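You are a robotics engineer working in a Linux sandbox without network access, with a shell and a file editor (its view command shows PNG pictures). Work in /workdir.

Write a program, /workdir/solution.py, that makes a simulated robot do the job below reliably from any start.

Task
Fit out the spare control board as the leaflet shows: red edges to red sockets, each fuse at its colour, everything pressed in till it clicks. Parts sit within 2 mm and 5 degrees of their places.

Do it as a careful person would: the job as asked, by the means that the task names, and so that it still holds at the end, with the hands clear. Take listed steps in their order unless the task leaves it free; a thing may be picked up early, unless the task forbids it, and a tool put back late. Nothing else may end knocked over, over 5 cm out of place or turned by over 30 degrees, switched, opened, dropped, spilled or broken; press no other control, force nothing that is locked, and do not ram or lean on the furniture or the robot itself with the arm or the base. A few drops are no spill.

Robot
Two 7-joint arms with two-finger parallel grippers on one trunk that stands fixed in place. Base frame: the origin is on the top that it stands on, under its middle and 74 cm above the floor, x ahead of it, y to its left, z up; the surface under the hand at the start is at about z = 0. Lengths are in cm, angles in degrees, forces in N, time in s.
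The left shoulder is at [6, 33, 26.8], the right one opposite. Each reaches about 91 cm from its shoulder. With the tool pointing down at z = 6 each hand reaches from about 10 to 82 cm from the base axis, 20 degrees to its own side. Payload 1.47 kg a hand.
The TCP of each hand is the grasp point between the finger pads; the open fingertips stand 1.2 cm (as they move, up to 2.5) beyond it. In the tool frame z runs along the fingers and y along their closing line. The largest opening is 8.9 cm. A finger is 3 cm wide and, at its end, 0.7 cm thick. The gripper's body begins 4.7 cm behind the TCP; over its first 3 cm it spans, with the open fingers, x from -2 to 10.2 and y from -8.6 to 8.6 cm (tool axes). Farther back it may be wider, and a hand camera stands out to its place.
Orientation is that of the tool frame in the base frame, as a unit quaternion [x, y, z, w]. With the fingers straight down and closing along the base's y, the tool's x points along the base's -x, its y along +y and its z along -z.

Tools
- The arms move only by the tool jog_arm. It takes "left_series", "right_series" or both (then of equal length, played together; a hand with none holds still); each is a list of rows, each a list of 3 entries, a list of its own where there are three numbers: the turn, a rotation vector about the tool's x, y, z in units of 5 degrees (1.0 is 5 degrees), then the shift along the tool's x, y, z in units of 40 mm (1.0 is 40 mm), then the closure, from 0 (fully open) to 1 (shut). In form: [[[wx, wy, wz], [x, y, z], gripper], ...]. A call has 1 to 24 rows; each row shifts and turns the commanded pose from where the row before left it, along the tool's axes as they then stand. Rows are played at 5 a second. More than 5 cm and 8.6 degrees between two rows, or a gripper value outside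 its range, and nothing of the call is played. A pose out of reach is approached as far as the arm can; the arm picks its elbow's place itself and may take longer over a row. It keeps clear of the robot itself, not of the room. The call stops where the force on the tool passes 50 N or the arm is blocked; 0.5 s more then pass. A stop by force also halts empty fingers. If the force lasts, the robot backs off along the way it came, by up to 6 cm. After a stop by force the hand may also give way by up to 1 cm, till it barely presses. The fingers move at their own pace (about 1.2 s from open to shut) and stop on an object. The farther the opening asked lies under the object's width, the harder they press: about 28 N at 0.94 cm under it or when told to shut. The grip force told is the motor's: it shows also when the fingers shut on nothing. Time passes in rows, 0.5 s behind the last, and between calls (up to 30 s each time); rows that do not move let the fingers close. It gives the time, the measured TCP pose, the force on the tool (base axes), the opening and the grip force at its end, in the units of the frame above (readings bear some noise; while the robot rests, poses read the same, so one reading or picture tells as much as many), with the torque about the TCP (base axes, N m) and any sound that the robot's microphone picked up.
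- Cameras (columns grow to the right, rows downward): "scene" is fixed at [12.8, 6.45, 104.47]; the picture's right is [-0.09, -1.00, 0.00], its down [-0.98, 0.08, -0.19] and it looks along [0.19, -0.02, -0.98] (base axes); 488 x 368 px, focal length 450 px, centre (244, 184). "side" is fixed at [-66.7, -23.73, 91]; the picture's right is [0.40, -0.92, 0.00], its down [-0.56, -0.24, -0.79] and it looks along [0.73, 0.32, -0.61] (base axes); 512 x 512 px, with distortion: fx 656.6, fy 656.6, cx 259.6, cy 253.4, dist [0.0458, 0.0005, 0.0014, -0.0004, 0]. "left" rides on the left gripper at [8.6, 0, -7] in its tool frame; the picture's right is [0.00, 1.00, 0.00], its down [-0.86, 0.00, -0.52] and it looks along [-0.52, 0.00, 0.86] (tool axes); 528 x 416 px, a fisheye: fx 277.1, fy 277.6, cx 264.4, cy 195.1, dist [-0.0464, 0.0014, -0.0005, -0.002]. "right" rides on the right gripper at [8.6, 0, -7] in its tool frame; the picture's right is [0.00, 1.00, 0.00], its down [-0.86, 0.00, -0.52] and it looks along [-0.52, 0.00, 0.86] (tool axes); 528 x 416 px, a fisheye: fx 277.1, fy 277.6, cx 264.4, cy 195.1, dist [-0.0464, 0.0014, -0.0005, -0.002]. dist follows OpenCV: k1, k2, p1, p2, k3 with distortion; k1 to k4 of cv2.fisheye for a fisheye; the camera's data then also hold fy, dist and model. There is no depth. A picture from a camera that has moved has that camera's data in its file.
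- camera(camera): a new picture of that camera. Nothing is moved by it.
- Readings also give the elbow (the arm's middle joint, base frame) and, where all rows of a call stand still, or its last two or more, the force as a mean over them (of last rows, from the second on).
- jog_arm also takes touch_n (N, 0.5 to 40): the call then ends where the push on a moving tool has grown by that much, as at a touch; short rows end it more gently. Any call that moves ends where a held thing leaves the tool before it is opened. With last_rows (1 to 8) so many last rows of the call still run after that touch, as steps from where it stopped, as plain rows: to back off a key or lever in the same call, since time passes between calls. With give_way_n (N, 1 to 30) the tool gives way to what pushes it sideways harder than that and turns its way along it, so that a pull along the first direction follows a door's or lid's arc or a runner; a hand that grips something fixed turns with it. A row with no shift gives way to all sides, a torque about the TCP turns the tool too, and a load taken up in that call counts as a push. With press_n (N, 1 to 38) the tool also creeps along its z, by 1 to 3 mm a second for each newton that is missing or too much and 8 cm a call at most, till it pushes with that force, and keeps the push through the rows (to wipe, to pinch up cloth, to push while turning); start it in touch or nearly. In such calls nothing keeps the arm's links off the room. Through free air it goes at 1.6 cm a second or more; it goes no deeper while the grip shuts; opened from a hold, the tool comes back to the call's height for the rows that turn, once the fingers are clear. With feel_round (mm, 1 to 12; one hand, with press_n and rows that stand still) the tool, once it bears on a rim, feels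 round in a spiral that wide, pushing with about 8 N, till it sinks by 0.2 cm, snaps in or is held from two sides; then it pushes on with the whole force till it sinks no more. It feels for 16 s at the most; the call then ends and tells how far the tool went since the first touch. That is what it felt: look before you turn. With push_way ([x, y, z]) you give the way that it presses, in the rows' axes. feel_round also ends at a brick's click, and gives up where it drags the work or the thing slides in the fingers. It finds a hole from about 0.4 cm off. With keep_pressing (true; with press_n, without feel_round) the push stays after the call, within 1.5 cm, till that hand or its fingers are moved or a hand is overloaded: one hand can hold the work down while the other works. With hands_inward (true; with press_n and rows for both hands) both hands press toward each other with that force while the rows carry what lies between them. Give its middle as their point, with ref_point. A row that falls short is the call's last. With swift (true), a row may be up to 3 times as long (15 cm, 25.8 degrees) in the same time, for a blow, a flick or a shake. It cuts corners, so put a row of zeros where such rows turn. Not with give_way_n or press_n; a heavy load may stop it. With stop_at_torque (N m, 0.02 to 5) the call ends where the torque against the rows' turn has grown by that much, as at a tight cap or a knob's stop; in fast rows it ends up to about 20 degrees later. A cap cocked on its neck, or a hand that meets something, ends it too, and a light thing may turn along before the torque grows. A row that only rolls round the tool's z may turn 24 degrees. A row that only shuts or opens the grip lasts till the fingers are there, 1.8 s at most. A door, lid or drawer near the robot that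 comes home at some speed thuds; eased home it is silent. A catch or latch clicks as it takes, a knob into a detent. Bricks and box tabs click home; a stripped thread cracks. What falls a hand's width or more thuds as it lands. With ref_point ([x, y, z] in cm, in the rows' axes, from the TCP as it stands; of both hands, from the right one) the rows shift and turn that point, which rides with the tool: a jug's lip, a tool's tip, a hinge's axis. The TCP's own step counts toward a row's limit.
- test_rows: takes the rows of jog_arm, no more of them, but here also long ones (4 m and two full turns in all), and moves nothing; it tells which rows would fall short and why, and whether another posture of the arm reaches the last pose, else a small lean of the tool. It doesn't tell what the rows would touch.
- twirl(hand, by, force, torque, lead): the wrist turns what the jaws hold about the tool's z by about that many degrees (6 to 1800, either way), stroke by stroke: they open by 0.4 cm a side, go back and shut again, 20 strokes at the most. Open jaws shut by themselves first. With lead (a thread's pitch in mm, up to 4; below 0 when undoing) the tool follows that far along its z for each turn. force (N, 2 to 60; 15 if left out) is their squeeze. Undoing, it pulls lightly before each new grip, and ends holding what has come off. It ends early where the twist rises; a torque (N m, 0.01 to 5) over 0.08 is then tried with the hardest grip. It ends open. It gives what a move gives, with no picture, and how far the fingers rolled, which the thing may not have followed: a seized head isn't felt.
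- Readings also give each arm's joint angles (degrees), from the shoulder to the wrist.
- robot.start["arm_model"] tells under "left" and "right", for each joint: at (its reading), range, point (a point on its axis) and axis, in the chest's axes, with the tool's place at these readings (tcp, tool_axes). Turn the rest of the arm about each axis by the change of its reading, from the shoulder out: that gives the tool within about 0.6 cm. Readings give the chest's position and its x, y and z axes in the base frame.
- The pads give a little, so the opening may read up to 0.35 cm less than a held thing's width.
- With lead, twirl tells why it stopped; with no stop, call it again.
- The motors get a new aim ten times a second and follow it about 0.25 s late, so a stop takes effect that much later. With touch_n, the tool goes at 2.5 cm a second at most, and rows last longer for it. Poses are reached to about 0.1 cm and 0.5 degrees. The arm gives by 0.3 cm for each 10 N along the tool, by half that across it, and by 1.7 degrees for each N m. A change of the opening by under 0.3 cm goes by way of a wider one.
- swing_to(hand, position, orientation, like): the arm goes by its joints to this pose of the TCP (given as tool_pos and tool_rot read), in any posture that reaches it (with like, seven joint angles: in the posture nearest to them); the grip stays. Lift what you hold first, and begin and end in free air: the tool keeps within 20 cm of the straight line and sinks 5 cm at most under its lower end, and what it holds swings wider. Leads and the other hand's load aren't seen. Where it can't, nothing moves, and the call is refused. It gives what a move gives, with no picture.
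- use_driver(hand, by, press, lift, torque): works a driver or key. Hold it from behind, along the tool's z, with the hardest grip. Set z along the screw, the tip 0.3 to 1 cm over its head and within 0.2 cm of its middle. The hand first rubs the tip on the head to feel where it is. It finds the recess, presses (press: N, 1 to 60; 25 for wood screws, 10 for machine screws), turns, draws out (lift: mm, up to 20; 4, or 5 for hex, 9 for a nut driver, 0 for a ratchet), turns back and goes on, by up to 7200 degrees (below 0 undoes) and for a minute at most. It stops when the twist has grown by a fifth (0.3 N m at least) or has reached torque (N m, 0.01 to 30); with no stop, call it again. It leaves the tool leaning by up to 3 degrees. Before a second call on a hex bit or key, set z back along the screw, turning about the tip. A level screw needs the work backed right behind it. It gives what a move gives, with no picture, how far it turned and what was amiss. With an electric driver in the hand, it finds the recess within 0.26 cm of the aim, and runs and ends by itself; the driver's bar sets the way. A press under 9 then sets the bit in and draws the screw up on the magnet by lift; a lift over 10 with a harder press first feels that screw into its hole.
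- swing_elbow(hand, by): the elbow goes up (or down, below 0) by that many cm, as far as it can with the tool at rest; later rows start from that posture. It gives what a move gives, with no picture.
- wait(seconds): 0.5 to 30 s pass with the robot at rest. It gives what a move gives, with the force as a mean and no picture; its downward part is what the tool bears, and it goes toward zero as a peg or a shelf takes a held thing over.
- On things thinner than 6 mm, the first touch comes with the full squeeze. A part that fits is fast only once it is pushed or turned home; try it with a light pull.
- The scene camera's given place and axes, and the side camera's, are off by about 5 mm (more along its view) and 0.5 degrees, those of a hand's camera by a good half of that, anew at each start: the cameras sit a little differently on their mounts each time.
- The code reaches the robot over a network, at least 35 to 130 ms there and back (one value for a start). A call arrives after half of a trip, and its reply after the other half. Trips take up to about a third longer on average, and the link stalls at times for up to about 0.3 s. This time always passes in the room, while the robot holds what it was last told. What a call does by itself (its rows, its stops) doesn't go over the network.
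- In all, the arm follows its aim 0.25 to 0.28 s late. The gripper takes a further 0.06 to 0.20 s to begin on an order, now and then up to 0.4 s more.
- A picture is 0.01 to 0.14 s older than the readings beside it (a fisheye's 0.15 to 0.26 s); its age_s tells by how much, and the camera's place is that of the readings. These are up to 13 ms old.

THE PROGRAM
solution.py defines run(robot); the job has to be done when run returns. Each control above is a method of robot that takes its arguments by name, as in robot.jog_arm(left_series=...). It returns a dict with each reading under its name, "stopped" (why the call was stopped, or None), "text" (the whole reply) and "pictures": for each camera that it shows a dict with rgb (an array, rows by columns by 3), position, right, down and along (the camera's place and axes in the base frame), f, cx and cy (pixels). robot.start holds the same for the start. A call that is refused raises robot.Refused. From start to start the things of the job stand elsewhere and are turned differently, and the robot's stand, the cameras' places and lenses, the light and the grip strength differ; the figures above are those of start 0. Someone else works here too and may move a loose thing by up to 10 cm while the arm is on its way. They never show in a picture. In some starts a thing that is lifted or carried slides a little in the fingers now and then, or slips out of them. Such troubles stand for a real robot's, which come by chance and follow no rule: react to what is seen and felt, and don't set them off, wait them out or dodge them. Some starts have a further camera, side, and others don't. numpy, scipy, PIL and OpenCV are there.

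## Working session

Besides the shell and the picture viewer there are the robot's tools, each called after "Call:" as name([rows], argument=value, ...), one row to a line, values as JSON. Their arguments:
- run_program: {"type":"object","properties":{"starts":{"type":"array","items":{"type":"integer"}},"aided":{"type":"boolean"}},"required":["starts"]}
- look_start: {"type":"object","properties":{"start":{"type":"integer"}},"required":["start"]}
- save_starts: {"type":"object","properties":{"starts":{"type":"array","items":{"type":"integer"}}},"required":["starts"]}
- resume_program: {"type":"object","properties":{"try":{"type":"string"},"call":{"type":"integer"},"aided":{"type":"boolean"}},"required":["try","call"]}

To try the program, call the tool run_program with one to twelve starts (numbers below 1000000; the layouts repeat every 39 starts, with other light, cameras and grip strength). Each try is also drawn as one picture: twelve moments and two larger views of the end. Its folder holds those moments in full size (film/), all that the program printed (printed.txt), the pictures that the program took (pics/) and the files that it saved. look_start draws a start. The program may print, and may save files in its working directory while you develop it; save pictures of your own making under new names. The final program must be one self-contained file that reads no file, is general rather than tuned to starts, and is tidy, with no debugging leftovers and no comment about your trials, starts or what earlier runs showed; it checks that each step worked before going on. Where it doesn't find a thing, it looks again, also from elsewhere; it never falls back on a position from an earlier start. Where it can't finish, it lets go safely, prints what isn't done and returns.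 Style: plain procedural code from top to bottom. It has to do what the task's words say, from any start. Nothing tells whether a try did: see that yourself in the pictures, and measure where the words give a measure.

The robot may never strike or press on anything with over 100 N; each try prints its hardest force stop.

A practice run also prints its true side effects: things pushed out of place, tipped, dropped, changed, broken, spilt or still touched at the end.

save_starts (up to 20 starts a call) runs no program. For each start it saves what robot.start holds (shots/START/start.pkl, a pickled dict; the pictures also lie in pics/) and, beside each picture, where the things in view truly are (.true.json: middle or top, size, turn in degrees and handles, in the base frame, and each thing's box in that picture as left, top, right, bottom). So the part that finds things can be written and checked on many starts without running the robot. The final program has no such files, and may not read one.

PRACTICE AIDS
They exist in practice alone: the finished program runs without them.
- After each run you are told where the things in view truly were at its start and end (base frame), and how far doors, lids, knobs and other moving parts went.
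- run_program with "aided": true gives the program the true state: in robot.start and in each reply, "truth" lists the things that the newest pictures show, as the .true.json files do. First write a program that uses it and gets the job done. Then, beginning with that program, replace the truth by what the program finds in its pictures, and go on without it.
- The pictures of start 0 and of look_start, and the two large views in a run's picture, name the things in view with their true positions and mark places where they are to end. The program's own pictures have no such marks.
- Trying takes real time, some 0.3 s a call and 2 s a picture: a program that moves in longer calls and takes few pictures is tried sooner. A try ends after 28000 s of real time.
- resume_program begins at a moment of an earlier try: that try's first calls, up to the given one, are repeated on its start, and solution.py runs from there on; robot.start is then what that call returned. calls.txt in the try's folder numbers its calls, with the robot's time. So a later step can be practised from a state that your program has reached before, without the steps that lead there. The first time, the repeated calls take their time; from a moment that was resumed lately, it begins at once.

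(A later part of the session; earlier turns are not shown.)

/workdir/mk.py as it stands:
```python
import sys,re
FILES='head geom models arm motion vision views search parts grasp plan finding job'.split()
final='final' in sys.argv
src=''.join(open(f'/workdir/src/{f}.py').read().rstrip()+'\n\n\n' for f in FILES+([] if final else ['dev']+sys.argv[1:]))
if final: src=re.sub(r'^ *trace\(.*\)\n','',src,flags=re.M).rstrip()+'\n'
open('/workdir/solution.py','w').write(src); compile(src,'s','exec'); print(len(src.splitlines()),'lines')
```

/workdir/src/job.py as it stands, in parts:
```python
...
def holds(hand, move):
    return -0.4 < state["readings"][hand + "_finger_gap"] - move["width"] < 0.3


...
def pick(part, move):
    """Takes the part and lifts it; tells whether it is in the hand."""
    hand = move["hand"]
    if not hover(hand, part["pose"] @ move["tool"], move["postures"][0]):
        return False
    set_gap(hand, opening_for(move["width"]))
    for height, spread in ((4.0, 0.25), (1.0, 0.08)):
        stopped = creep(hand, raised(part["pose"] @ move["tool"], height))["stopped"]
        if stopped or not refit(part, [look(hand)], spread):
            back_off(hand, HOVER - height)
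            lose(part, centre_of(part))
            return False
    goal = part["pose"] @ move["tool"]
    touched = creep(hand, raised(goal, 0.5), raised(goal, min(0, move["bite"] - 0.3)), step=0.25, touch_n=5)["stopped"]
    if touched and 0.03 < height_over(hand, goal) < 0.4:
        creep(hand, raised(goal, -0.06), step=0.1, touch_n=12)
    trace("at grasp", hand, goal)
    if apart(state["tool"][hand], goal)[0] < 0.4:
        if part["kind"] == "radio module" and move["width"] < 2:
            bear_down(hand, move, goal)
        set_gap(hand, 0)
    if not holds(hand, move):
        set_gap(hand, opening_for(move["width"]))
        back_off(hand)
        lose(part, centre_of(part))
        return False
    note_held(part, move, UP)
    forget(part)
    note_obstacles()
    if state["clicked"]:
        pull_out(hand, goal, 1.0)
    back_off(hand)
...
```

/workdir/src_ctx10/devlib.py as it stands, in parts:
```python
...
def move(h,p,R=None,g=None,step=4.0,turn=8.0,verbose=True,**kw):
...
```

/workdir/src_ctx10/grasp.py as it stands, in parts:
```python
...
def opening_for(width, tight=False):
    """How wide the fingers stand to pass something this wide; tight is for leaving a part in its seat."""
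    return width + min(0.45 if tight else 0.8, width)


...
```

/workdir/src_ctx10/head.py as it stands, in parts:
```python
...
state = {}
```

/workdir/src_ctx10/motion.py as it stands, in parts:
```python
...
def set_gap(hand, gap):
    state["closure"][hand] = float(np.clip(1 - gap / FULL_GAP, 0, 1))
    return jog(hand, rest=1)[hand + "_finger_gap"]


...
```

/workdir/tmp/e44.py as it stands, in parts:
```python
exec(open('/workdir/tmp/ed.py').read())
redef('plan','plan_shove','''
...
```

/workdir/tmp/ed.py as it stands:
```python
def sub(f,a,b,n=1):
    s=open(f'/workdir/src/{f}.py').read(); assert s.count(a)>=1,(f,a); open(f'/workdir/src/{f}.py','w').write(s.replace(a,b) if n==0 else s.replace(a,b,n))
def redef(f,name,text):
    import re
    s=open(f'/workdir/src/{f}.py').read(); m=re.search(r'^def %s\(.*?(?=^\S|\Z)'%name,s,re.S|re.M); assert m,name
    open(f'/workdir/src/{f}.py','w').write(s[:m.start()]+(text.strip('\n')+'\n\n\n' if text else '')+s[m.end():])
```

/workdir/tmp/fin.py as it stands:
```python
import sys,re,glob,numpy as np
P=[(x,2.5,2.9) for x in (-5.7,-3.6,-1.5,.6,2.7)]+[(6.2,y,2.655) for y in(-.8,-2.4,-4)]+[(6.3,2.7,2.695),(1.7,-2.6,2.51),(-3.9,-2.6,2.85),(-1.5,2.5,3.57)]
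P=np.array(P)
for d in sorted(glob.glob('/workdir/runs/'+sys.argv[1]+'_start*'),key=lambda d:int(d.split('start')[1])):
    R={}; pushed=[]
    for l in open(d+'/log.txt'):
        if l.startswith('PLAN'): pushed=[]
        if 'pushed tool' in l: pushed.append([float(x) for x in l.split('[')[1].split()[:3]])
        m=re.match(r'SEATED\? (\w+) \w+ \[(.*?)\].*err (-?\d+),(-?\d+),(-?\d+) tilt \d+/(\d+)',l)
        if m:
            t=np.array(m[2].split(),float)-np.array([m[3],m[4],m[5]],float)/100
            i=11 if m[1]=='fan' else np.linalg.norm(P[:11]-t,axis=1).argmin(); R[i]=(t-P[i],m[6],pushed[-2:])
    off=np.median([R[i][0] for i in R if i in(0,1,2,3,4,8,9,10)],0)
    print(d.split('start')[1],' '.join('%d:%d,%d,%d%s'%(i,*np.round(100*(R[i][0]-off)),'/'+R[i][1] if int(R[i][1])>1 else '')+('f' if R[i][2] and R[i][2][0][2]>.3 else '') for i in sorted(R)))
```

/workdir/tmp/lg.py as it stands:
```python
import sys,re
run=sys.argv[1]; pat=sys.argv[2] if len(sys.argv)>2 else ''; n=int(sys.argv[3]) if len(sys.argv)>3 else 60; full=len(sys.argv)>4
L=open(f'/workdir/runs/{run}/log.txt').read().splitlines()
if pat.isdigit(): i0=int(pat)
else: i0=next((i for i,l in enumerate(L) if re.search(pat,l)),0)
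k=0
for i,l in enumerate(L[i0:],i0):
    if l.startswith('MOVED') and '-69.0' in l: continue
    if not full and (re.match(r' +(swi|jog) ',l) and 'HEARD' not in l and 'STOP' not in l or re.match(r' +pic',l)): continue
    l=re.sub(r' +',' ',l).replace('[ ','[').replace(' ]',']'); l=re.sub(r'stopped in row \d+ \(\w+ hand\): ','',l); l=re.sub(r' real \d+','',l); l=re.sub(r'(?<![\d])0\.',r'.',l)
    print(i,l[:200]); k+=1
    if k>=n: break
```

```bash
cd /workdir && tail -1 runs/030_start33/log.txt | cut -c1-200;  tail -1 runs/030_start38/log.txt | cut -c1-200; for s in 8 25 29; do tail -1 runs/029_start$s/log.txt | grep -o "t [0-9.]* \|real.*" | tr '\n' ' '; done; echo; python tmp/lg.py 030_start33 195 16 f | cut -c1-180;  python tmp/lg.py 030_start33 407 14 f | cut -c1-180; python tmp/lg.py 030_start38 618 14 f | cut -c1-180; ls -la --time-style=full-iso runs/030_start33/{start.pkl,log.txt,film.png} runs/030_start38/{start.pkl,log.txt,film.png}
```

```text
     swi l t 1507.5 [-46.43 -42.14  20.52] lean 0 gap 4.63 F [-0.4, -0.3, 0.5] dq 2   real 2745
     swi l t 1482.9 [-46.78 -41.85  20.52] lean 0 gap 4.65 F [0.2, 0.3, -0.7] dq 1   real 2751
t 1027.6  real 2236 t 1411.0  real 2886 t 817.9  real 1772 
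195 PLAN axis driver [-3.67 2.47 2.91] up [-. -.01 1.] [err -7,3,1 tilt 1/0] FIT left cost 7.98 grip 1,0 bite .55 tip [. -.53 1.73] lean -6 -> -5 to [-3.6 2.5 1.8]
196  swi r t 257.9 [26.01 19.53 22.33] lean 8 gap .0 F [.2, -.3, .0] dq 1
197  swi r t 260.2 [54.73 13.25 27.4] lean 0 gap .0 F [-.3, .4, -.1] dq 0
198  swi l t 262.7 [-45.9 -15.54 17.13] lean 6 gap 2.83 F [-.4, -.3, .7] dq 1
199  swi l t 264.4 [-26.79 .02 13.99] lean 12 gap 2.83 F [-.5, -.5, -.7] dq 0
200  swi l t 266.1 [-3.65 2.08 11.55] lean 6 gap 2.83 F [-.7, -.2, .9] dq 0
201  jog l t 267.8 [-3.63 2.23 11.5] lean 6 gap 1.82 F [-1.0, .1, -.4]
202  jog l t 269.0 [-3.67 2.1 10.1] lean 5 gap 1.82 F [-.2, .3, .3]
203  pic 36 left
204  refit axis driver [-3.61 2.5 2.91] up [.01 -. 1.] [err -1,6,1 tilt 1/0] moved [.04 -.07 . -.64 -.34 .17] sh .90 fi .68 hue .93 lead .85 g 263 GOOD
205  jog l t 271.8 [-3.58 2.24 7.04] lean 5 gap 1.82 F [-.1, -.3, -.8]
206  pic 37 left
207  refit axis driver [-3.63 2.51 2.91] up [.01 . 1.] [err -3,7,1 tilt 0/0] moved [.01 .02 -. .04 -.29 -.58] sh .80 fi .57 hue .93 lead .74 g 123 GOOD
208  jog l t 274.0 [-3.56 2.09 6.54] lean 5 gap 1.82 F [-.7, -.6, .2] STOP touch
209  at grasp tool off [.1 -.09 .49 -.13 .27 -.09]
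210  jog l t 274.8 [-3.57 2.11 6.55] lean 5 gap 1.82 F [-.2, .2, -.1]
407 PLAN axis driver [-3.61 2.48 2.87] up [-. -.01 1.] [err -1,4,-4 tilt 0/0] FIT left cost 6.30 grip 1,0 bite .55 tip [. -.57 1.73] lean -6 -> -5 to [-3.6 2.5 1.8]
408  swi l t 483.3 [-4.21 2.22 11.01] lean 8 gap .0 F [-.6, -.2, .4] dq 1
409  swi l t 484.9 [-3.63 2.19 11.52] lean 6 gap .0 F [.3, .0, .0] dq 1
410  jog l t 486.1 [-3.63 2.19 11.52] lean 6 gap 1.91 F [.1, -.2, .2]
411  jog l t 487.4 [-3.59 2.17 9.95] lean 6 gap 1.91 F [.4, .4, -.7]
412  pic 78 left
413  refit axis driver [-3.59 2.47 2.87] up [.01 -.01 1.] [err 1,2,-3 tilt 1/0] moved [-.01 -.03 . -.6 .06 .34] sh .88 fi .60 hue .93 lead .82 g 222 GOOD
414  jog l t 490.0 [-3.56 2.08 6.98] lean 6 gap 1.91 F [.1, .4, .2]
415  pic 79 left
416  refit axis driver [-3.61 2.5 2.87] up [. -. 1.] [err -1,6,-4 tilt 0/0] moved [.04 .03 -. .25 -.13 .24] sh .86 fi .64 hue .93 lead .86 g 164 GOOD
417  jog l t 492.2 [-3.52 2.09 6.04] lean 6 gap 1.91 F [-.6, -2.3, 1.1]
418  at grasp tool off [.11 -.08 .03 -.14 .33 .11]
419  jog l t 493.3 [-3.56 2.06 6.01] lean 6 gap 1.1 F [-.3, 1.4, .9]
420  jog l t 494.9 [-3.61 2.13 7.07] lean 6 gap 1.1 F [.2, .2, .5] HEARD pop
618 PLAN extruder driver [2.72 2.5 2.91] up [.01 -. 1.] [err 4,-3,0 tilt 1/0] FIT left cost 5.98 grip 1,0 bite .55 tip [. .47 1.71] lean -4 -> -4 to [2.7 2.5 1.8]
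619  swi r t 703.9 [29.19 17.05 20.93] lean 7 gap .0 F [-.2, -.5, 1.5] dq 0
620  swi r t 705.9 [55.06 12.9 27.45] lean 0 gap .0 F [.4, -.5, .0] dq 0
621  swi l t 708.1 [-47.12 -24.89 15.17] lean 9 gap .0 F [-.6, -.1, -.5] dq 3
622  swi l t 710.2 [-38.97 -11.77 10.6] lean 17 gap .0 F [-.1, .0, -.4] dq 4
623  swi l t 712.0 [-33.21 -2.95 10.51] lean 11 gap .0 F [.5, -.4, -.5] dq 1
624  swi l t 713.7 [-23.56 3.54 10.64] lean 6 gap .0 F [.0, -.8, -.2] dq 2
625  swi l t 715.3 [-10.93 5.98 11.] lean 1 gap .0 F [.5, .2, -.5] dq 1
626  swi l t 717.0 [2.56 2.8 11.51] lean 4 gap .0 F [.4, -.8, .3] dq 1
627  jog l t 718.4 [2.55 2.8 11.51] lean 4 gap 1.9 F [.7, -.5, -.2]
628  jog l t 719.5 [2.62 2.83 10.02] lean 4 gap 1.9 F [.2, .2, -.9]
629  pic 113 left
630  refit extruder driver [2.68 2.49 2.91] up [.02 -. 1.] [err -1,-4,0 tilt 1/0] moved [-.01 .04 . -.35 .01 .06] sh .84 fi .56 hue .93 lead .70 g 221 GOOD
631  jog l t 722.1 [2.62 2.76 7.06] lean 4 gap 1.9 F [-.6, -.9, .7]
-rw-r--r-- 1 agent agent 1203820 1970-01-01 00:00:00.000000000 +0000 runs/030_start33/film.png
-rw-r--r-- 1 agent agent  119170 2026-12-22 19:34:02.149927969 +0000 runs/030_start33/log.txt
-rw-r--r-- 1 agent agent    5322 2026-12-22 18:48:17.570328924 +0000 runs/030_start33/start.pkl
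-rw-r--r-- 1 agent agent 1215946 1970-01-01 00:00:00.000000000 +0000 runs/030_start38/film.png
-rw-r--r-- 1 agent agent  116145 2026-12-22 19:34:08.739340392 +0000 runs/030_start38/log.txt
-rw-r--r-- 1 agent agent    5327 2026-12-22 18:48:18.174628676 +0000 runs/030_start38/start.pkl
```

```bash
cd /workdir && cat > tmp/e.py <<'E'
exec(open('tmp/ed.py').read())
sub('job','''        return False
    set_gap(hand, opening_for(move["width"]))
    for height''','''        return False
    opening = opening_for(move["width"], tight=state["clicked"])
    set_gap(hand, opening)
    for height''')
sub('job','''    if not holds(hand, move):
        set_gap(hand, opening_for(move["width"]))
''','''    if not holds(hand, move):
        set_gap(hand, opening)
''')
sub('grasp','tight is for leaving a part in its seat','tight is for a part in its seat')
E
python tmp/e.py; python mk.py
```

```text
2757 lines
```

Call:
run_program(starts=[1,23,25,22,5,34,17,12,58,75,53,67], aided=true)

```text
start 1: the program ran to its end; ended at 975 s after 530 calls; force stops 0; side effects: none; picture: runs/031_start1/film.png
truly, at the start (base frame, cm): axis driver middle [64.6, 31.7, 1.1], turned -46.0 degrees; axis driver middle [47.6, 25.4, 1.7], turned -48.0 degrees; axis driver middle [55.3, 43.6, 1.1], turned -27.0 degrees; axis driver middle [25.2, 27.2, 1.1], turned -15.0 degrees; extruder driver middle [48.9, 39.3, 1.1], turned -62.0 degrees; blade fuse middle [15.7, -7.9, 0.7], turned 11.0 degrees; blade fuse middle [8.1, 5.4, 0.3], turned 19.0 degrees; blade fuse middle [13.0, 11.5, 0.3], turned 7.0 degrees; host module middle [23.0, 17.4, 1.1], turned 25.0 degrees; radio module middle [23.9, -14.6, 0.7], turned -4.0 degrees; terminal block middle [10.8, 20.3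, 1.1], turned 134.0 degrees; fan bridge middle [34.5, 29.0, 2.0], turned 50.0 degrees; leaflet middle [54.8, -1.9, 13.3], turned -142.0 degrees; driver holder middle [54.1, 25.8, 0.7], turned -132.0 degrees; module holder middle [20.9, -0.4, 0.7], turned -135.0 degrees
truly, at the end (base frame, cm): axis driver middle [38.7, 17.5, 2.9], turned -135.0 degrees; axis driver middle [35.7, 14.5, 2.9], turned -135.0 degrees; axis driver middle [37.2, 16.0, 2.9], turned -135.0 degrees; axis driver middle [40.2, 19.0, 2.9], turned -135.0 degrees; blade fuse middle [29.5, 12.9, 2.6], turned 45.0 degrees; blade fuse middle [28.3, 14.0, 2.6], turned 45.0 degrees; blade fuse middle [27.2, 15.1, 2.6], turned 45.0 degrees; host module middle [35.3, 21.3, 2.9], turned -135.0 degrees; radio module middle [31.4, 17.3, 2.5], turned -135.0 degrees; terminal block middle [31.8, 10.3, 2.7], turned -135.0 degrees; fan bridge middle [37.2, 16.0, 3.7], turned 45.0 degrees; leaflet middle [54.8, -1.9, 13.3], turned -142.0 degrees; module holder middle [20.9, -0.4, 0.7], turned -135.0 degrees
All parts are fitted.

start 23: the program ran to its end; ended at 831 s after 492 calls; force stops 0; side effects: none; picture: runs/031_start23/film.png
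truly, at the start (base frame, cm): axis driver middle [61.2, 18.5, 1.1], turned -118.0 degrees; axis driver middle [28.9, 29.0, 1.1], turned -36.0 degrees; axis driver middle [17.0, 11.1, 1.1], turned 93.0 degrees; axis driver middle [24.3, 21.5, 1.1], turned -4.0 degrees; extruder driver middle [67.7, 23.7, 1.1], turned -29.0 degrees; blade fuse middle [31.3, -16.5, 0.3], turned 84.0 degrees; blade fuse middle [10.4, 11.0, 0.3], turned -173.0 degrees; blade fuse middle [32.8, -6.1, 0.3], turned 119.0 degrees; host module middle [53.9, 15.8, 1.0], turned -113.0 degrees; radio module middle [16.7, 19.4, 0.7], turned 94.0 degrees; terminal block middle [28.9, -8.9, 1.1], turned 29.0 degrees; fan bridge middle [41.0, 3.7, 2.0], turned 69.0 degrees; leaflet middle [56.1, -5.2, 13.3], turned -135.0 degrees; module holder middle [20.9, -0.4, 0.7], turned -135.0 degrees; driver holder middle [51.3, 30.1, 0.7], turned -135.0 degrees
truly, at the end (base frame, cm): axis driver middle [35.7, 14.5, 2.9], turned -135.0 degrees; axis driver middle [40.2, 19.0, 2.9], turned -135.0 degrees; axis driver middle [37.2, 16.0, 2.9], turned -135.0 degrees; axis driver middle [38.7, 17.5, 2.9], turned -135.0 degrees; blade fuse middle [29.4, 12.8, 2.7], turned 45.0 degrees; blade fuse middle [28.3, 14.0, 2.7], turned 45.0 degrees; blade fuse middle [27.2, 15.2, 2.6], turned -135.0 degrees; host module middle [35.3, 21.3, 2.8], turned -136.0 degrees; radio module middle [31.4, 17.3, 2.5], turned -135.0 degrees; terminal block middle [31.8, 10.3, 2.7], turned -135.0 degrees; fan bridge middle [37.2, 16.0, 3.7], turned 45.0 degrees; leaflet middle [56.1, -5.2, 13.3], turned -135.0 degrees; module holder middle [20.9, -0.4, 0.7], turned -135.0 degrees
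All parts are fitted.

start 25: the program ran to its end; ended at 1143 s after 632 calls; force stops 0; side effects: none; picture: runs/031_start25/film.png
truly, at the start (base frame, cm): axis driver middle [53.2, 30.5, 1.1], turned -145.0 degrees; axis driver middle [46.3, 6.3, 1.1], turned 150.0 degrees; axis driver middle [15.7, 19.1, 1.1], turned 84.0 degrees; axis driver middle [51.7, 22.6, 1.7], turned -39.0 degrees; extruder driver middle [44.5, 25.2, 1.1], turned -66.0 degrees; blade fuse middle [13.8, 23.9, 0.3], turned 44.0 degrees; blade fuse middle [6.5, 17.7, 0.3], turned 47.0 degrees; blade fuse middle [11.6, 13.8, 0.3], turned -98.0 degrees; host module middle [16.9, -13.6, 1.8], turned 59.0 degrees; radio module middle [29.0, -1.1, 0.7], turned -7.0 degrees; terminal block middle [2.9, 10.4, 1.1], turned 22.0 degrees; fan bridge middle [37.8, -1.4, 2.0], turned -138.0 degrees; leaflet middle [49.1, -12.3, 13.3], turned -135.0 degrees; driver holder middle [52.0, 17.8, 0.7], turned -140.0 degrees; module holder middle [16.8, -13.3, 0.7], turned -152.0 degrees
truly, at the end (base frame, cm): axis driver middle [30.1, 8.9, 2.9], turned -135.0 degrees; axis driver middle [33.1, 11.9, 2.9], turned -135.0 degrees; axis driver middle [28.6, 7.4, 2.9], turned -135.0 degrees; axis driver middle [31.6, 10.4, 2.9], turned -135.0 degrees; extruder driver middle [27.2, 5.9, 2.9], turned -135.0 degrees; blade fuse middle [22.4, 5.8, 2.6], turned 45.0 degrees; blade fuse middle [21.2, 6.9, 2.6], turned 45.0 degrees; blade fuse middle [20.0, 8.0, 2.7], turned 45.0 degrees; host module middle [28.2, 14.2, 2.8], turned -134.0 degrees; radio module middle [24.2, 10.3, 2.5], turned -134.0 degrees; terminal block middle [24.7, 3.3, 2.7], turned -135.0 degrees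; fan bridge middle [30.1, 8.9, 3.7], turned 45.0 degrees; leaflet middle [49.1, -12.3, 13.3], turned -135.0 degrees; module holder middle [16.8, -13.3, 0.7], turned -152.0 degrees
All parts are fitted.

start 22: the program ran to its end; ended at 882 s after 500 calls; force stops 0; side effects: none; picture: runs/031_start22/film.png
truly, at the start (base frame, cm): axis driver middle [24.7, 22.6, 1.1], turned 100.0 degrees; axis driver middle [63.5, 27.5, 1.1], turned 118.0 degrees; axis driver middle [57.9, 18.8, 1.1], turned 91.0 degrees; axis driver middle [65.0, 20.2, 1.1], turned 17.0 degrees; extruder driver middle [41.3, 35.3, 1.1], turned 26.0 degrees; blade fuse middle [28.6, -1.7, 0.5], turned 76.0 degrees; blade fuse middle [23.5, -9.4, 0.3], turned -45.0 degrees; blade fuse middle [12.4, 6.6, 0.3], turned -67.0 degrees; host module middle [8.2, -6.4, 1.0], turned 127.0 degrees; radio module middle [25.7, 5.7, 1.3], turned 19.0 degrees; terminal block middle [35.6, -5.6, 1.1], turned -101.0 degrees; fan bridge middle [47.3, 10.9, 2.0], turned 28.0 degrees; leaflet middle [53.8, -5.7, 13.3], turned -135.0 degrees; module holder middle [20.9, -0.4, 0.7], turned -135.0 degrees; driver holder middle [51.3, 30.1, 0.7], turned -135.0 degrees
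truly, at the end (base frame, cm): axis driver middle [35.7, 14.5, 2.9], turned -135.0 degrees; axis driver middle [38.7, 17.5, 2.9], turned -135.0 degrees; axis driver middle [40.2, 19.0, 2.9], turned -135.0 degrees; axis driver middle [37.2, 16.0, 2.9], turned -135.0 degrees; extruder driver middle [34.2, 13.0, 2.9], turned -135.0 degrees; blade fuse middle [29.5, 12.9, 2.6], turned 45.0 degrees; blade fuse middle [28.4, 14.0, 2.6], turned 45.0 degrees; blade fuse middle [27.2, 15.2, 2.6], turned -135.0 degrees; host module middle [35.3, 21.3, 2.8], turned -134.0 degrees; radio module middle [31.3, 17.3, 2.5], turned -135.0 degrees; terminal block middle [31.8, 10.3, 2.7], turned -135.0 degrees; fan bridge middle [37.2, 16.0, 3.7], turned -135.0 degrees; leaflet middle [53.8, -5.7, 13.3], turned -135.0 degrees; module holder middle [20.9, -0.4, 0.7], turned -135.0 degrees
All parts are fitted.

start 5: the program ran to its end; ended at 1503 s after 870 calls; force stops 0; side effects: none; picture: runs/031_start5/film.png
truly, at the start (base frame, cm): axis driver middle [54.8, 20.0, 1.1], turned -21.0 degrees; axis driver middle [50.7, 51.0, 1.1], turned 1.0 degrees; axis driver middle [34.9, -2.0, 1.1], turned -104.0 degrees; axis driver middle [45.6, 11.6, 1.1], turned -99.0 degrees; extruder driver middle [32.4, 31.3, 1.1], turned 162.0 degrees; blade fuse middle [18.8, 5.5, 0.9], turned -57.0 degrees; blade fuse middle [8.8, 3.4, 0.5], turned -179.0 degrees; blade fuse middle [25.5, -10.0, 0.3], turned 60.0 degrees; host module middle [23.3, -1.6, 1.3], turned -165.0 degrees; radio module middle [14.2, -6.0, 1.3], turned 133.0 degrees; terminal block middle [26.5, 19.9, 1.1], turned 121.0 degrees; fan bridge middle [19.9, 26.9, 2.0], turned -40.0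 degrees; leaflet middle [51.8, -9.2, 13.3], turned -136.0 degrees; driver holder middle [51.3, 30.1, 0.7], turned -135.0 degrees; module holder middle [17.2, 2.8, 0.7], turned -134.0 degrees
truly, at the end (base frame, cm): axis driver middle [37.2, 16.0, 2.9], turned -135.0 degrees; axis driver middle [38.7, 17.5, 2.9], turned -135.0 degrees; axis driver middle [40.2, 19.0, 2.9], turned -135.0 degrees; axis driver middle [35.7, 14.5, 2.9], turned -135.0 degrees; extruder driver middle [34.2, 13.0, 2.9], turned -134.0 degrees; blade fuse middle [29.4, 12.9, 2.6], turned -135.0 degrees; blade fuse middle [7.1, 4.8, 0.3], turned 130.0 degrees; blade fuse middle [25.5, -10.0, 0.3], turned 60.0 degrees; host module middle [20.3, -8.5, 1.0], turned 173.0 degrees; radio module middle [11.6, -5.3, 1.3], turned 128.0 degrees; terminal block middle [26.5, 19.9, 1.1], turned 121.0 degrees; fan bridge middle [19.9, 26.9, 2.0], turned -40.0 degrees; leaflet middle [51.8, -9.2, 13.3], turned -136.0 degrees
Not fitted: blue fuse, yellow fuse, terminal block, radio module, host module, fan bridge

start 34: the program ran to its end; ended at 975 s after 552 calls; force stops 0; side effects: none; picture: runs/031_start34/film.png
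truly, at the start (base frame, cm): axis driver middle [49.2, 10.6, 1.1], turned -5.0 degrees; axis driver middle [47.7, 27.7, 1.7], turned 82.0 degrees; axis driver middle [42.4, 43.7, 1.1], turned -38.0 degrees; axis driver middle [62.8, 38.7, 1.1], turned 146.0 degrees; extruder driver middle [65.0, 29.8, 1.1], turned -13.0 degrees; blade fuse middle [11.5, -1.3, 0.3], turned 98.0 degrees; blade fuse middle [8.0, -6.5, 0.3], turned 158.0 degrees; blade fuse middle [20.3, -5.4, 0.9], turned -41.0 degrees; host module middle [25.0, 10.4, 1.3], turned -136.0 degrees; radio module middle [19.1, -11.2, 1.3], turned 19.0 degrees; terminal block middle [39.5, 11.4, 1.1], turned -124.0 degrees; fan bridge middle [27.5, 32.4, 2.0], turned -61.0 degrees; leaflet middle [56.5, -3.6, 13.3], turned -137.0 degrees; driver holder middle [51.1, 28.9, 0.7], turned -141.0 degrees; module holder middle [19.5, -5.6, 0.7], turned -159.0 degrees
truly, at the end (base frame, cm): axis driver middle [35.7, 14.5, 2.9], turned -135.0 degrees; axis driver middle [40.2, 19.0, 2.9], turned -135.0 degrees; axis driver middle [38.7, 17.5, 2.9], turned -135.0 degrees; axis driver middle [37.2, 16.0, 2.9], turned -134.0 degrees; extruder driver middle [34.2, 13.0, 2.9], turned -135.0 degrees; blade fuse middle [29.4, 12.9, 2.6], turned 45.0 degrees; blade fuse middle [28.3, 14.0, 2.6], turned -135.0 degrees; blade fuse middle [27.2, 15.2, 2.6], turned -135.0 degrees; host module middle [35.3, 21.3, 2.9], turned -134.0 degrees; radio module middle [31.4, 17.3, 2.6], turned -136.0 degrees; terminal block middle [31.8, 10.3, 2.7], turned -135.0 degrees; fan bridge middle [37.2, 16.0, 3.7], turned 45.0 degrees; leaflet middle [56.5, -3.6, 13.3], turned -137.0 degrees; module holder middle [19.5, -5.6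, 0.7], turned -159.0 degrees
All parts are fitted.

start 17: the program ran to its end; ended at 854 s after 495 calls; force stops 0; side effects: none; picture: runs/031_start17/film.png
truly, at the start (base frame, cm): axis driver middle [47.1, 21.6, 1.1], turned 27.0 degrees; axis driver middle [35.1, 35.3, 1.1], turned -88.0 degrees; axis driver middle [37.9, 31.3, 1.1], turned 16.0 degrees; axis driver middle [42.9, 12.3, 0.7], turned 133.0 degrees; extruder driver middle [54.8, 20.6, 0.7], turned -48.0 degrees; blade fuse middle [24.4, 2.4, 0.9], turned -49.0 degrees; blade fuse middle [21.4, -9.3, 0.3], turned -156.0 degrees; blade fuse middle [20.3, 6.5, 0.9], turned 156.0 degrees; host module middle [28.7, -2.2, 1.3], turned 170.0 degrees; radio module middle [11.4, 18.6, 0.7], turned 57.0 degrees; terminal block middle [21.9, 16.6, 1.1], turned 32.0 degrees; fan bridge middle [24.4, 24.7, 2.0], turned 145.0 degrees; leaflet middle [53.4, -3.5, 13.3], turned -129.0 degrees; module holder middle [18.6, -2.1, 0.7], turned -131.0 degrees; driver holder middle [56.0, 31.6, 0.7], turned -118.0 degrees
truly, at the end (base frame, cm): axis driver middle [40.2, 19.0, 2.9], turned -135.0 degrees; axis driver middle [37.2, 16.0, 2.9], turned -135.0 degrees; axis driver middle [38.7, 17.5, 2.9], turned -135.0 degrees; axis driver middle [35.7, 14.5, 2.9], turned -135.0 degrees; extruder driver middle [34.2, 13.0, 2.9], turned -135.0 degrees; blade fuse middle [29.4, 12.8, 2.6], turned 45.0 degrees; blade fuse middle [28.3, 14.1, 2.6], turned -135.0 degrees; blade fuse middle [27.2, 15.2, 2.6], turned -134.0 degrees; host module middle [35.3, 21.3, 2.8], turned -136.0 degrees; radio module middle [31.4, 17.3, 2.5], turned -135.0 degrees; terminal block middle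 [31.8, 10.3, 2.7], turned -135.0 degrees; fan bridge middle [37.2, 16.0, 3.7], turned -135.0 degrees; leaflet middle [53.4, -3.5, 13.3], turned -129.0 degrees; module holder middle [18.6, -2.1, 0.7], turned -131.0 degrees
All parts are fitted.

start 12: the program ran to its end; ended at 1447 s after 887 calls; force stops 0; side effects: none; picture: runs/031_start12/film.png
truly, at the start (base frame, cm): axis driver middle [4.3, 47.7, 1.1], turned -133.0 degrees; axis driver middle [15.3, 11.4, 1.7], turned 134.0 degrees; axis driver middle [28.7, 33.5, 1.1], turned 89.0 degrees; axis driver middle [27.7, 45.9, 1.1], turned -46.0 degrees; extruder driver middle [11.9, 39.7, 0.7], turned 29.0 degrees; blade fuse middle [8.9, 4.7, 0.3], turned 148.0 degrees; blade fuse middle [7.4, -11.7, 0.3], turned -36.0 degrees; blade fuse middle [24.5, -5.8, 1.2], turned -110.0 degrees; host module middle [28.5, 7.3, 1.0], turned 65.0 degrees; radio module middle [25.2, 18.5, 1.0], turned 83.0 degrees; terminal block middle [-0.7, 17.4, 1.1], turned 2.0 degrees; fan bridge middle [32.4, 21.2, 2.0], turned -112.0 degrees; leaflet middle [48.4, 21.0, 13.3], turned -90.0 degrees; module holder middle [20.0, -0.5, 0.7], turned -90.0 degrees; driver holder middle [20.0, 42.5, 0.7], turned -90.0 degrees
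truly, at the end (base frame, cm): axis driver middle [20.0, 20.5, 2.9], turned -90.0 degrees; axis driver middle [20.0, 26.8, 2.9], turned -90.0 degrees; axis driver middle [20.0, 24.7, 2.9], turned -90.0 degrees; axis driver middle [20.0, 22.6, 2.9], turned -90.0 degrees; extruder driver middle [20.0, 18.4, 2.9], turned -90.0 degrees; blade fuse middle [16.7, 14.8, 2.6], turned -89.0 degrees; blade fuse middle [15.1, 15.0, 2.7], turned 90.0 degrees; blade fuse middle [13.5, 14.9, 2.6], turned -92.0 degrees; host module middle [14.9, 25.0, 2.8], turned -90.0 degrees; radio module middle [14.9, 19.4, 2.6], turned -90.0 degrees; terminal block middle [20.2, 14.8, 2.7], turned -90.0 degrees; fan bridge middle [20.0, 22.6, 3.7], turned -90.0 degrees; leaflet middle [48.4, 21.0, 13.3], turned -90.0 degrees; driver holder middle [20.0, 42.5, 0.7], turned -90.0 degrees; guide wheel middle [18.5, -45.0, 0.5], turned -90.0 degrees; leaflet middle [45.8, -69.0, 13.3], turned -90.0 degrees
All parts are fitted.

start 58: the program ran to its end; ended at 833 s after 473 calls; force stops 0; side effects: none; picture: runs/031_start58/film.png
truly, at the start (base frame, cm): axis driver middle [20.2, 13.2, 1.1], turned -14.0 degrees; axis driver middle [12.6, 15.6, 1.1], turned 56.0 degrees; axis driver middle [29.2, 39.3, 1.7], turned 73.0 degrees; axis driver middle [21.1, 23.3, 1.1], turned 20.0 degrees; extruder driver middle [42.6, 34.1, 1.1], turned -117.0 degrees; blade fuse middle [27.4, 0.9, 0.9], turned -101.0 degrees; blade fuse middle [20.4, -11.8, 0.3], turned -31.0 degrees; blade fuse middle [26.0, 13.1, 0.9], turned 23.0 degrees; host module middle [11.4, 4.7, 1.0], turned 43.0 degrees; radio module middle [43.3, -10.9, 0.7], turned 21.0 degrees; terminal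 block middle [45.0, 8.2, 1.1], turned -106.0 degrees; fan bridge middle [44.4, 18.2, 2.0], turned -132.0 degrees; leaflet middle [62.0, 17.0, 13.3], turned -89.0 degrees; module holder middle [34.4, -6.7, 0.7], turned -87.0 degrees; driver holder middle [29.6, 41.9, 0.7], turned -113.0 degrees
truly, at the end (base frame, cm): axis driver middle [35.0, 17.6, 2.9], turned -90.0 degrees; axis driver middle [35.0, 19.7, 2.9], turned -90.0 degrees; axis driver middle [35.0, 15.5, 2.9], turned -89.0 degrees; axis driver middle [35.0, 21.8, 2.9], turned -90.0 degrees; extruder driver middle [35.0, 13.4, 2.9], turned -90.0 degrees; blade fuse middle [31.7, 10.0, 2.6], turned -91.0 degrees; blade fuse middle [30.1, 10.0, 2.6], turned 90.0 degrees; blade fuse middle [28.5, 9.8, 2.6], turned 90.0 degrees; host module middle [29.9, 20.0, 2.9], turned -90.0 degrees; radio module middle [30.0, 14.4, 2.5], turned -90.0 degrees; terminal block middle [35.2, 9.8, 2.7], turned -90.0 degrees; fan bridge middle [35.0, 17.6, 3.7], turned -90.0 degrees; guide wheel middle [33.5, -50.0, 0.5], turned -90.0 degrees; round spacer middle [39.5, -62.0, 0.5], turned -90.0 degrees; guide wheel middle [33.5, -62.0, 0.5], turned -90.0 degrees; slotted rail middle [46.0, -67.0, 1.0], turned -90.0 degrees
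All parts are fitted.

start 75: the program ran to its end; ended at 1022 s after 601 calls; force stops 0; side effects: none; picture: runs/031_start75/film.png
truly, at the start (base frame, cm): axis driver middle [49.2, 24.7, 1.1], turned 132.0 degrees; axis driver middle [43.0, 47.4, 0.7], turned -133.0 degrees; axis driver middle [58.3, 28.5, 1.1], turned 166.0 degrees; axis driver middle [34.8, -6.5, 1.1], turned -23.0 degrees; extruder driver middle [56.0, 16.2, 1.1], turned 103.0 degrees; blade fuse middle [16.7, 4.6, 0.9], turned -72.0 degrees; blade fuse middle [22.6, -8.3, 0.3], turned -130.0 degrees; blade fuse middle [34.5, 2.7, 0.3], turned 29.0 degrees; host module middle [16.4, 15.2, 1.0], turned 113.0 degrees; radio module middle [29.8, 22.7, 1.0], turned 46.0 degrees; terminal block middle [8.1, 3.1, 1.1], turned 122.0 degrees; fan bridge middle [43.0, 7.0, 2.0], turned -143.0 degrees; leaflet middle [56.1, -5.2, 13.3], turned -135.0 degrees; driver holder middle [39.8, 37.7, 0.7], turned -114.0 degrees; module holder middle [20.2, 1.9, 0.7], turned -134.0 degrees
truly, at the end (base frame, cm): axis driver middle [38.7, 17.5, 2.9], turned -135.0 degrees; axis driver middle [35.7, 14.5, 2.9], turned -135.0 degrees; axis driver middle [37.2, 16.0, 2.9], turned -135.0 degrees; axis driver middle [40.2, 19.0, 2.9], turned -135.0 degrees; extruder driver middle [34.2, 13.0, 2.9], turned -136.0 degrees; blade fuse middle [29.5, 12.9, 2.6], turned -135.0 degrees; blade fuse middle [28.4, 14.0, 2.6], turned -135.0 degrees; blade fuse middle [27.2, 15.2, 2.6], turned -135.0 degrees; host module middle [35.3, 21.2, 2.8], turned -135.0 degrees; radio module middle [31.4, 17.3, 2.5], turned -135.0 degrees; terminal block middle [31.8, 10.3, 2.7], turned -135.0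 degrees; fan bridge middle [37.2, 16.0, 3.7], turned 45.0 degrees; leaflet middle [56.1, -5.2, 13.3], turned -135.0 degrees; driver holder middle [39.8, 37.7, 0.7], turned -114.0 degrees
All parts are fitted.

start 53: the program ran to its end; ended at 1080 s after 595 calls; force stops 0; side effects: none; picture: runs/031_start53/film.png
truly, at the start (base frame, cm): axis driver middle [58.0, 18.5, 1.1], turned 155.0 degrees; axis driver middle [44.9, 23.4, 0.7], turned -165.0 degrees; axis driver middle [48.6, 10.7, 1.1], turned 56.0 degrees; axis driver middle [63.0, 28.8, 0.7], turned -38.0 degrees; extruder driver middle [40.4, 40.0, 1.1], turned -26.0 degrees; blade fuse middle [17.0, 6.0, 1.2], turned 169.0 degrees; blade fuse middle [18.8, 0.7, 0.9], turned -165.0 degrees; blade fuse middle [25.5, -6.8, 0.3], turned 2.0 degrees; host module middle [9.8, 22.0, 1.0], turned -69.0 degrees; radio module middle [36.1, -1.4, 0.7], turned -84.0 degrees; terminal block middle [37.3, 8.1, 1.1], turned -88.0 degrees; fan bridge middle [26.7, 32.5, 2.0], turned 8.0 degrees; leaflet middle [54.3, -6.0, 13.3], turned -135.0 degrees; module holder middle [17.7, 1.0, 0.7], turned -143.0 degrees; driver holder middle [53.0, 30.1, 0.7], turned -133.0 degrees
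truly, at the end (base frame, cm): axis driver middle [40.2, 19.0, 2.9], turned -135.0 degrees; axis driver middle [37.2, 16.0, 2.9], turned -136.0 degrees; axis driver middle [38.7, 17.5, 2.9], turned -135.0 degrees; axis driver middle [35.7, 14.5, 2.9], turned -135.0 degrees; extruder driver middle [34.2, 13.0, 2.9], turned -135.0 degrees; blade fuse middle [29.5, 12.9, 2.6], turned 45.0 degrees; blade fuse middle [28.3, 14.0, 2.6], turned -135.0 degrees; blade fuse middle [27.2, 15.2, 2.6], turned 45.0 degrees; host module middle [35.3, 21.3, 2.8], turned -136.0 degrees; radio module middle [31.3, 17.4, 2.5], turned -135.0 degrees; terminal block middle [31.8, 10.3, 2.7], turned -135.0 degrees; fan bridge middle [37.2, 16.0, 3.7], turned 45.0 degrees; leaflet middle [54.3, -6.0, 13.3], turned -135.0 degrees
All parts are fitted.

start 67: the program ran to its end; ended at 2948 s after 1480 calls; force stops 0; side effects: none; picture: runs/031_start67/film.png
truly, at the start (base frame, cm): axis driver middle [44.4, 27.1, 1.1], turned -120.0 degrees; axis driver middle [23.6, 30.7, 1.1], turned -51.0 degrees; axis driver middle [21.8, 26.6, 1.1], turned 50.0 degrees; axis driver middle [27.6, 50.3, 1.1], turned -53.0 degrees; extruder driver middle [17.3, 24.3, 1.1], turned -174.0 degrees; blade fuse middle [20.5, 3.1, 0.3], turned 111.0 degrees; blade fuse middle [18.0, -2.2, 0.3], turned 42.0 degrees; blade fuse middle [27.5, 7.3, 1.5], turned 139.0 degrees; host module middle [50.7, -9.5, 1.0], turned 22.0 degrees; radio module middle [14.2, 14.3, 0.7], turned 117.0 degrees; terminal block middle [24.2, 13.1, 1.1], turned -42.0 degrees; fan bridge middle [44.9, 10.3, 2.0], turned 155.0 degrees; driver holder middle [35.0, 37.5, 0.7], turned -90.0 degrees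; module holder middle [35.0, -5.5, 0.7], turned -90.0 degrees; leaflet middle [63.4, 16.0, 13.3], turned -90.0 degrees
truly, at the end (base frame, cm): axis driver middle [35.0, 21.8, 2.9], turned -91.0 degrees; axis driver middle [35.0, 17.6, 2.9], turned -90.0 degrees; axis driver middle [35.0, 19.7, 2.9], turned -90.0 degrees; axis driver middle [35.0, 15.5, 2.9], turned -90.0 degrees; extruder driver middle [35.0, 13.4, 2.9], turned -90.0 degrees; blade fuse middle [17.7, -7.7, 0.3], turned 138.0 degrees; blade fuse middle [18.0, -2.2, 0.3], turned 42.0 degrees; blade fuse middle [27.5, 7.3, 1.5], turned 139.0 degrees; host module middle [50.7, -9.5, 1.0], turned 22.0 degrees; radio module middle [14.2, 14.3, 0.7], turned 117.0 degrees; terminal block middle [24.2, 13.1, 1.1], turned -42.0 degrees; fan bridge middle [44.9, 10.3, 2.0], turned 155.0 degrees; guide wheel middle [33.5, -50.0, 0.5], turned -90.0 degrees; round spacer middle [39.5, -62.0, 0.5], turned -90.0 degrees; guide wheel middle [33.5, -62.0, 0.5], turned -90.0 degrees; slotted rail middle [46.0, -67.0, 1.0], turned -90.0 degrees
Not fitted: red fuse, blue fuse, yellow fuse, terminal block, radio module, host module, fan bridge
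```

```bash
cd /workdir; python tmp/sm.py 031 | cut -c1-1100; python tmp/fin.py 031
```

```text
031_start1 75:axis Fr oo!SI | 126:axis Fl oo!SI | 168:axis Fl oo!SI | 208:axis Fl oo!SIII | 253:extr Fl oo!SIi | 295:red Hl RRoo!SIi | 377:blue dr I | 398:blue dl  | 424:blue Hl oo!SI | 492:yell Hr oo!SI | 556:term Fl oo!SI | 600:radi Fl oo!S | 640:host Fr oo!SIII | 698:fan N I | 723:fan Fl oo!S
031_start5 78:axis Fl oo!SI | 119:axis Fl oo!SI | 162:axis Fl oo!SIiIi | 206:axis Hl oo!SiIIi | 287:extr Fr oo!SIi | 328:red dl  | 353:red Hl oo!SI | 422:blue N I | 444:blue N I | 469:blue dl bIIi | 523:blue dl II | 557:blue dl bI | 586:blue dl I | 612:blue dr I | 642:blue N I | 673:blue dl bI | 706:blue Fl bI | 731:blue N MI | 757:blue Fl I | 785:blue dl bI | 811:blue dl MI | 835:blue Fl MiiI | 931:blue N MI | 964:blue Fl bI | 997:blue Fl MiIbII | 1065:blue dr bI | 1090:blue Fl 
031_start12 77:axis Fl oo!SI | 121:axis Fr oo!SI | 171:axis Fl oo!SI | 222:axis Fl oo!SIIIi | 282:extr dl Rx6Ix4 | 370:extr dl Rx5II | 412:extr dl Rx5 | 447:extr dl  | 472:extr Hl  | 517:extr Hl R | 557:extr Hl b | 589:extr dl bIIi | 608:extr dl  | 637:extr Hl ox6 | 758:extr Fr oo!SIi | 808:red dr  | 832:red Hr Roo!S | 895:blue dl  | 917:blue Hl oo!S | 983:yell Fr oo!S | 1021:term Fl Roo!S | 1065:radi Fr oo!S | 1112:host Fr oo!S | 1151:fan Fr oo!S
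031_start17 83:axis Fl oo!SII | 134:axis Fl oo!S | 175:axis Fl oo!SI | 216:axis Hr oo!SII | 284:extr Hl Roo!S | 348:red Hr oo!SI | 411:blue Hl oo!SI | 475:yell Hl oo!S | 540:term Fr oo!SI | 591:radi Fl Roo!S | 638:host Fl oo!S | 680:fan Fl oo!S
031_start22 76:axis Fl oo!SI | 124:axis Fl oo!SI | 168:axis Fl oo!SI | 212:axis Fl Roo!SIIIi | 267:extr Fl oo!SIi | 312:red dl  | 334:red Hl Roo!SI | 404:blue Hl oo!S | 459:yell Hr oo!SI | 527:term Fr oo!SI | 572:radi Fr oo!S | 614:host dl  | 642:host Fl oo!S | 677:fan Fl oo!S
031_start23 74:axis Fl oo!SI | 119:axis Fl Roo!SI | 162:axis Fr oo!SI | 211:axis Fl oo!SiIIi | 265:extr Fl oo!SIi | 310:red Hr Roo!SI | 383:blue Hr oo!S | 447:yell Hl oo!SI | 511:term Fr oo!SI | 559:radi Fl RRRoo!S | 610:host Fl oo!S | 649:fan Fl bI | 669:fan Fl oo!S
031_start25 245:axis Fr b | 256:axis Fr oo!S | 291:axis Fl oo!S | 330:axis Fl oo!SIi | 370:axis Fr oo!S | 412:extr Fl oo!S | 451:red dr  | 477:red Hl Roo!S | 540:blue Hr Roo!S | 602:yell Hr oo!S | 665:term Fr oo!S | 705:radi Fl bIiII | 768:radi Fr oo!S | 809:host Fl oo!S | 849:fan Fl oo!S
031_start34 74:axis Fl oo!SI | 119:axis Fl oo!SII | 167:axis dl bI | 190:axis Fl oo!SI | 233:axis Fl oo!SIx4 | 288:extr Fl oo!SIi | 332:red dl iIIi | 362:red dr  | 383:red Hr oo!SI | 454:blue dl I | 477:blue Hl oo!SS | 544:yell dr  | 567:yell Hl RRoo!S | 635:term Fr oo!S | 671:radi Fl oo!S | 714:host Fl oo!S | 753:fan Fl oo!S
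031_start53 87:axis Fl oo!SI | 128:axis Fl oo!SI | 176:axis Hl oo!SI | 292:axis Hl RRoo!SII | 372:extr Fl oo!SIi | 417:red dl  | 441:red Hl oo!SI | 505:blue dl  | 532:blue Hl oo!SI | 601:yell Hl oo!SI | 680:term Fr oo!SI | 723:radi Fr oo!S | 762:host dl  | 790:host Fl oo!S | 828:fan Fl oo!S
031_start58 82:axis Fr oo!SI | 127:axis Fr oo!SI | 170:axis Fr oo!SI | 215:axis Fl oo!SII | 262:extr Fl oo!SIi | 304:red Hr oo!SI | 378:blue Hl oo!S | 433:yell dr  | 455:yell Hr oo!S | 516:term Fl oo!SI | 560:radi Fl oo!S | 598:host Fr oo!S | 645:fan Fl oo!S
031_start67 79:axis Fl oo!SSIbiiIx9 | 161:axis Fl bix6Ibbix5IIiI | 214:axis Hl ix4IiIb[8id] | 272:axis Fl bIiIx6 | 316:axis Fl bbIiib[5id] | 363:red dl bbix4[6id] | 401:axis Fl (pop)oo!SS | 448:axis Fl bix4IIIb[11id] | 499:axis Fl b[11id]x4 | 549:axis Hl b[15id] | 608:axis Fr bIx5i | 649:axis Fr oo!S | 686:axis Fl ox6iii | 796:axis Fl oo!SS | 841:axis Fl [8id]biiIbiI | 892:axis Fl b[14id]x4IIix5Ix6 | 1018:axis Fl oob[5id]bb[7id] | 1088:axis Fl b[10id]b[6id] | 1138:axis Hl b[8id]b[10id] | 1190:axis Fl ooix4IiIIb[5id] | 1262:axis Fl bb[6id]biIix8Ii | 1313:axis Fl b[17id] | 1359:axis Fl bix7bix6III | 1405:axis Fr ooiII | 1464:axis Fl oo!SSIIi | 1518:extr Hr biIIix8Iib[11id]x9IIix5 | 1666:extr dl bix4[8id]b[7id] | 1729:extr Hl b[5id]x4Iib[10id]bIIi | 1813:extr Fr ox6iI | 1920:extr Fr oo!SIi | 1962:red Hr  | 2015:red Hl bIi | 2041:red N Ii | 2061:red dl iibiiIix4Iib[12id]x7Iix10IIix4[7id]bix4Iiii
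031_start75 76:axis dr  | 97:axis Fr oo!SI | 147:axis Fl oo!SI | 191:axis Fl oo!SI | 233:axis Hl oo!SIIi | 306:extr Fl oo!SIi | 353:red dl M | 377:red Hl Roo!SI | 442:blue Hl oo!SI | 510:yell Hl oo!SI | 585:term dl  | 612:term Hl RRoo!SI | 685:radi Fl RRoo!S | 730:host Fr bI | 759:host Fl oo!S | 796:fan Fl oo!S
1 0:-4,0,1 1:-1,0,0 2:1,0,0 3:3,0,0 4:4,0,0 5:-6,4,-6f 6:1,2,-6f 7:0,6,-6f 8:6,0,0 9:-2,8,-1f 10:-1,2,6/2f 11:1,0,14
5 0:-5,1,0 1:-3,0,0 2:0,0,0 3:2,-1,0f 4:4,-1,0 5:0,-5,-6f
12 0:0,0,0 1:0,0,0 2:1,1,0 3:0,0,0 4:0,-1,0 5:10,-1,-6/2f 6:-11,-1,4f 7:0,-1,-6f 8:0,-1,0 9:0,-1,10/3f 10:0,1,-5f 11:0,-1,13f
17 0:-3,1,0 1:0,0,0 2:0,0,0 3:3,-2,0 4:5,-2,0 5:7,2,-6f 6:-8,-8,-6/2f 7:-8,-4,-6f 8:5,-3,0 9:-3,7,0f 10:-2,2,-5 11:1,0,13
22 0:-5,1,-1 1:-3,1,0 2:-1,0,0 3:1,0,0 4:3,-1,0 5:-8,3,-6f 6:-8,-7,-6f 7:-9,-3,-6f 8:4,-1,0 9:3,0,-1f 10:-3,2,-5f 11:-1,0,13
23 0:-5,-2,-1 1:-2,-1,0 2:1,-1,0 3:2,0,0 4:4,0,0 5:8,5,6f 6:2,2,7f 7:-5,0,-4f 8:5,1,2f 9:-1,7,-1/2f 10:-1,0,-5f 11:0,-1,13
25 0:-1,1,0 1:0,0,0 2:2,-1,0 3:5,0,1 4:0,6,1 5:-5,3,-4f 6:2,1,-4f 7:9,-2,6/2f 8:0,-8,2 9:0,-7,0f 10:1,0,-4f 11:2,-1,14
34 0:-4,2,0 1:-1,1,0 2:1,-1,0 3:3,-2,0 4:6,-2,0 5:0,-6,-4f 6:-1,-2,-5f 7:-9,-5,-5f 8:6,-3,0 9:-3,5,9f 10:-3,2,6 11:1,-1,13
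53 0:-5,-2,0 1:-3,-1,0 2:-1,0,0 3:1,1,0 4:2,2,1 5:-6,8,-4f 6:1,6,-5f 7:-5,3,-5f 8:4,5,0 9:-1,-5,0f 10:1,0,-5f 11:-2,0,13
58 0:0,-1,0 1:0,-2,0 2:0,-1,0 3:0,0,0 4:0,2,0 5:-9,3,-4f 6:-8,1,-4f 7:12,2,-4f 8:0,2,1 9:2,10,0f 10:2,0,6f 11:0,-1,13
67 0:0,-4,1 1:0,-2,0 2:0,0,0f 3:0,1,0 4:0,3,0
75 0:-6,-4,1 1:-2,-2,1 2:-2,-1,1 3:1,0,0 4:3,0,0 5:-6,7,-5f 6:2,4,-5f 7:-5,2,-5f 8:3,3,0f 9:-1,7,0f 10:7,6,-4f 11:-2,0,13
```

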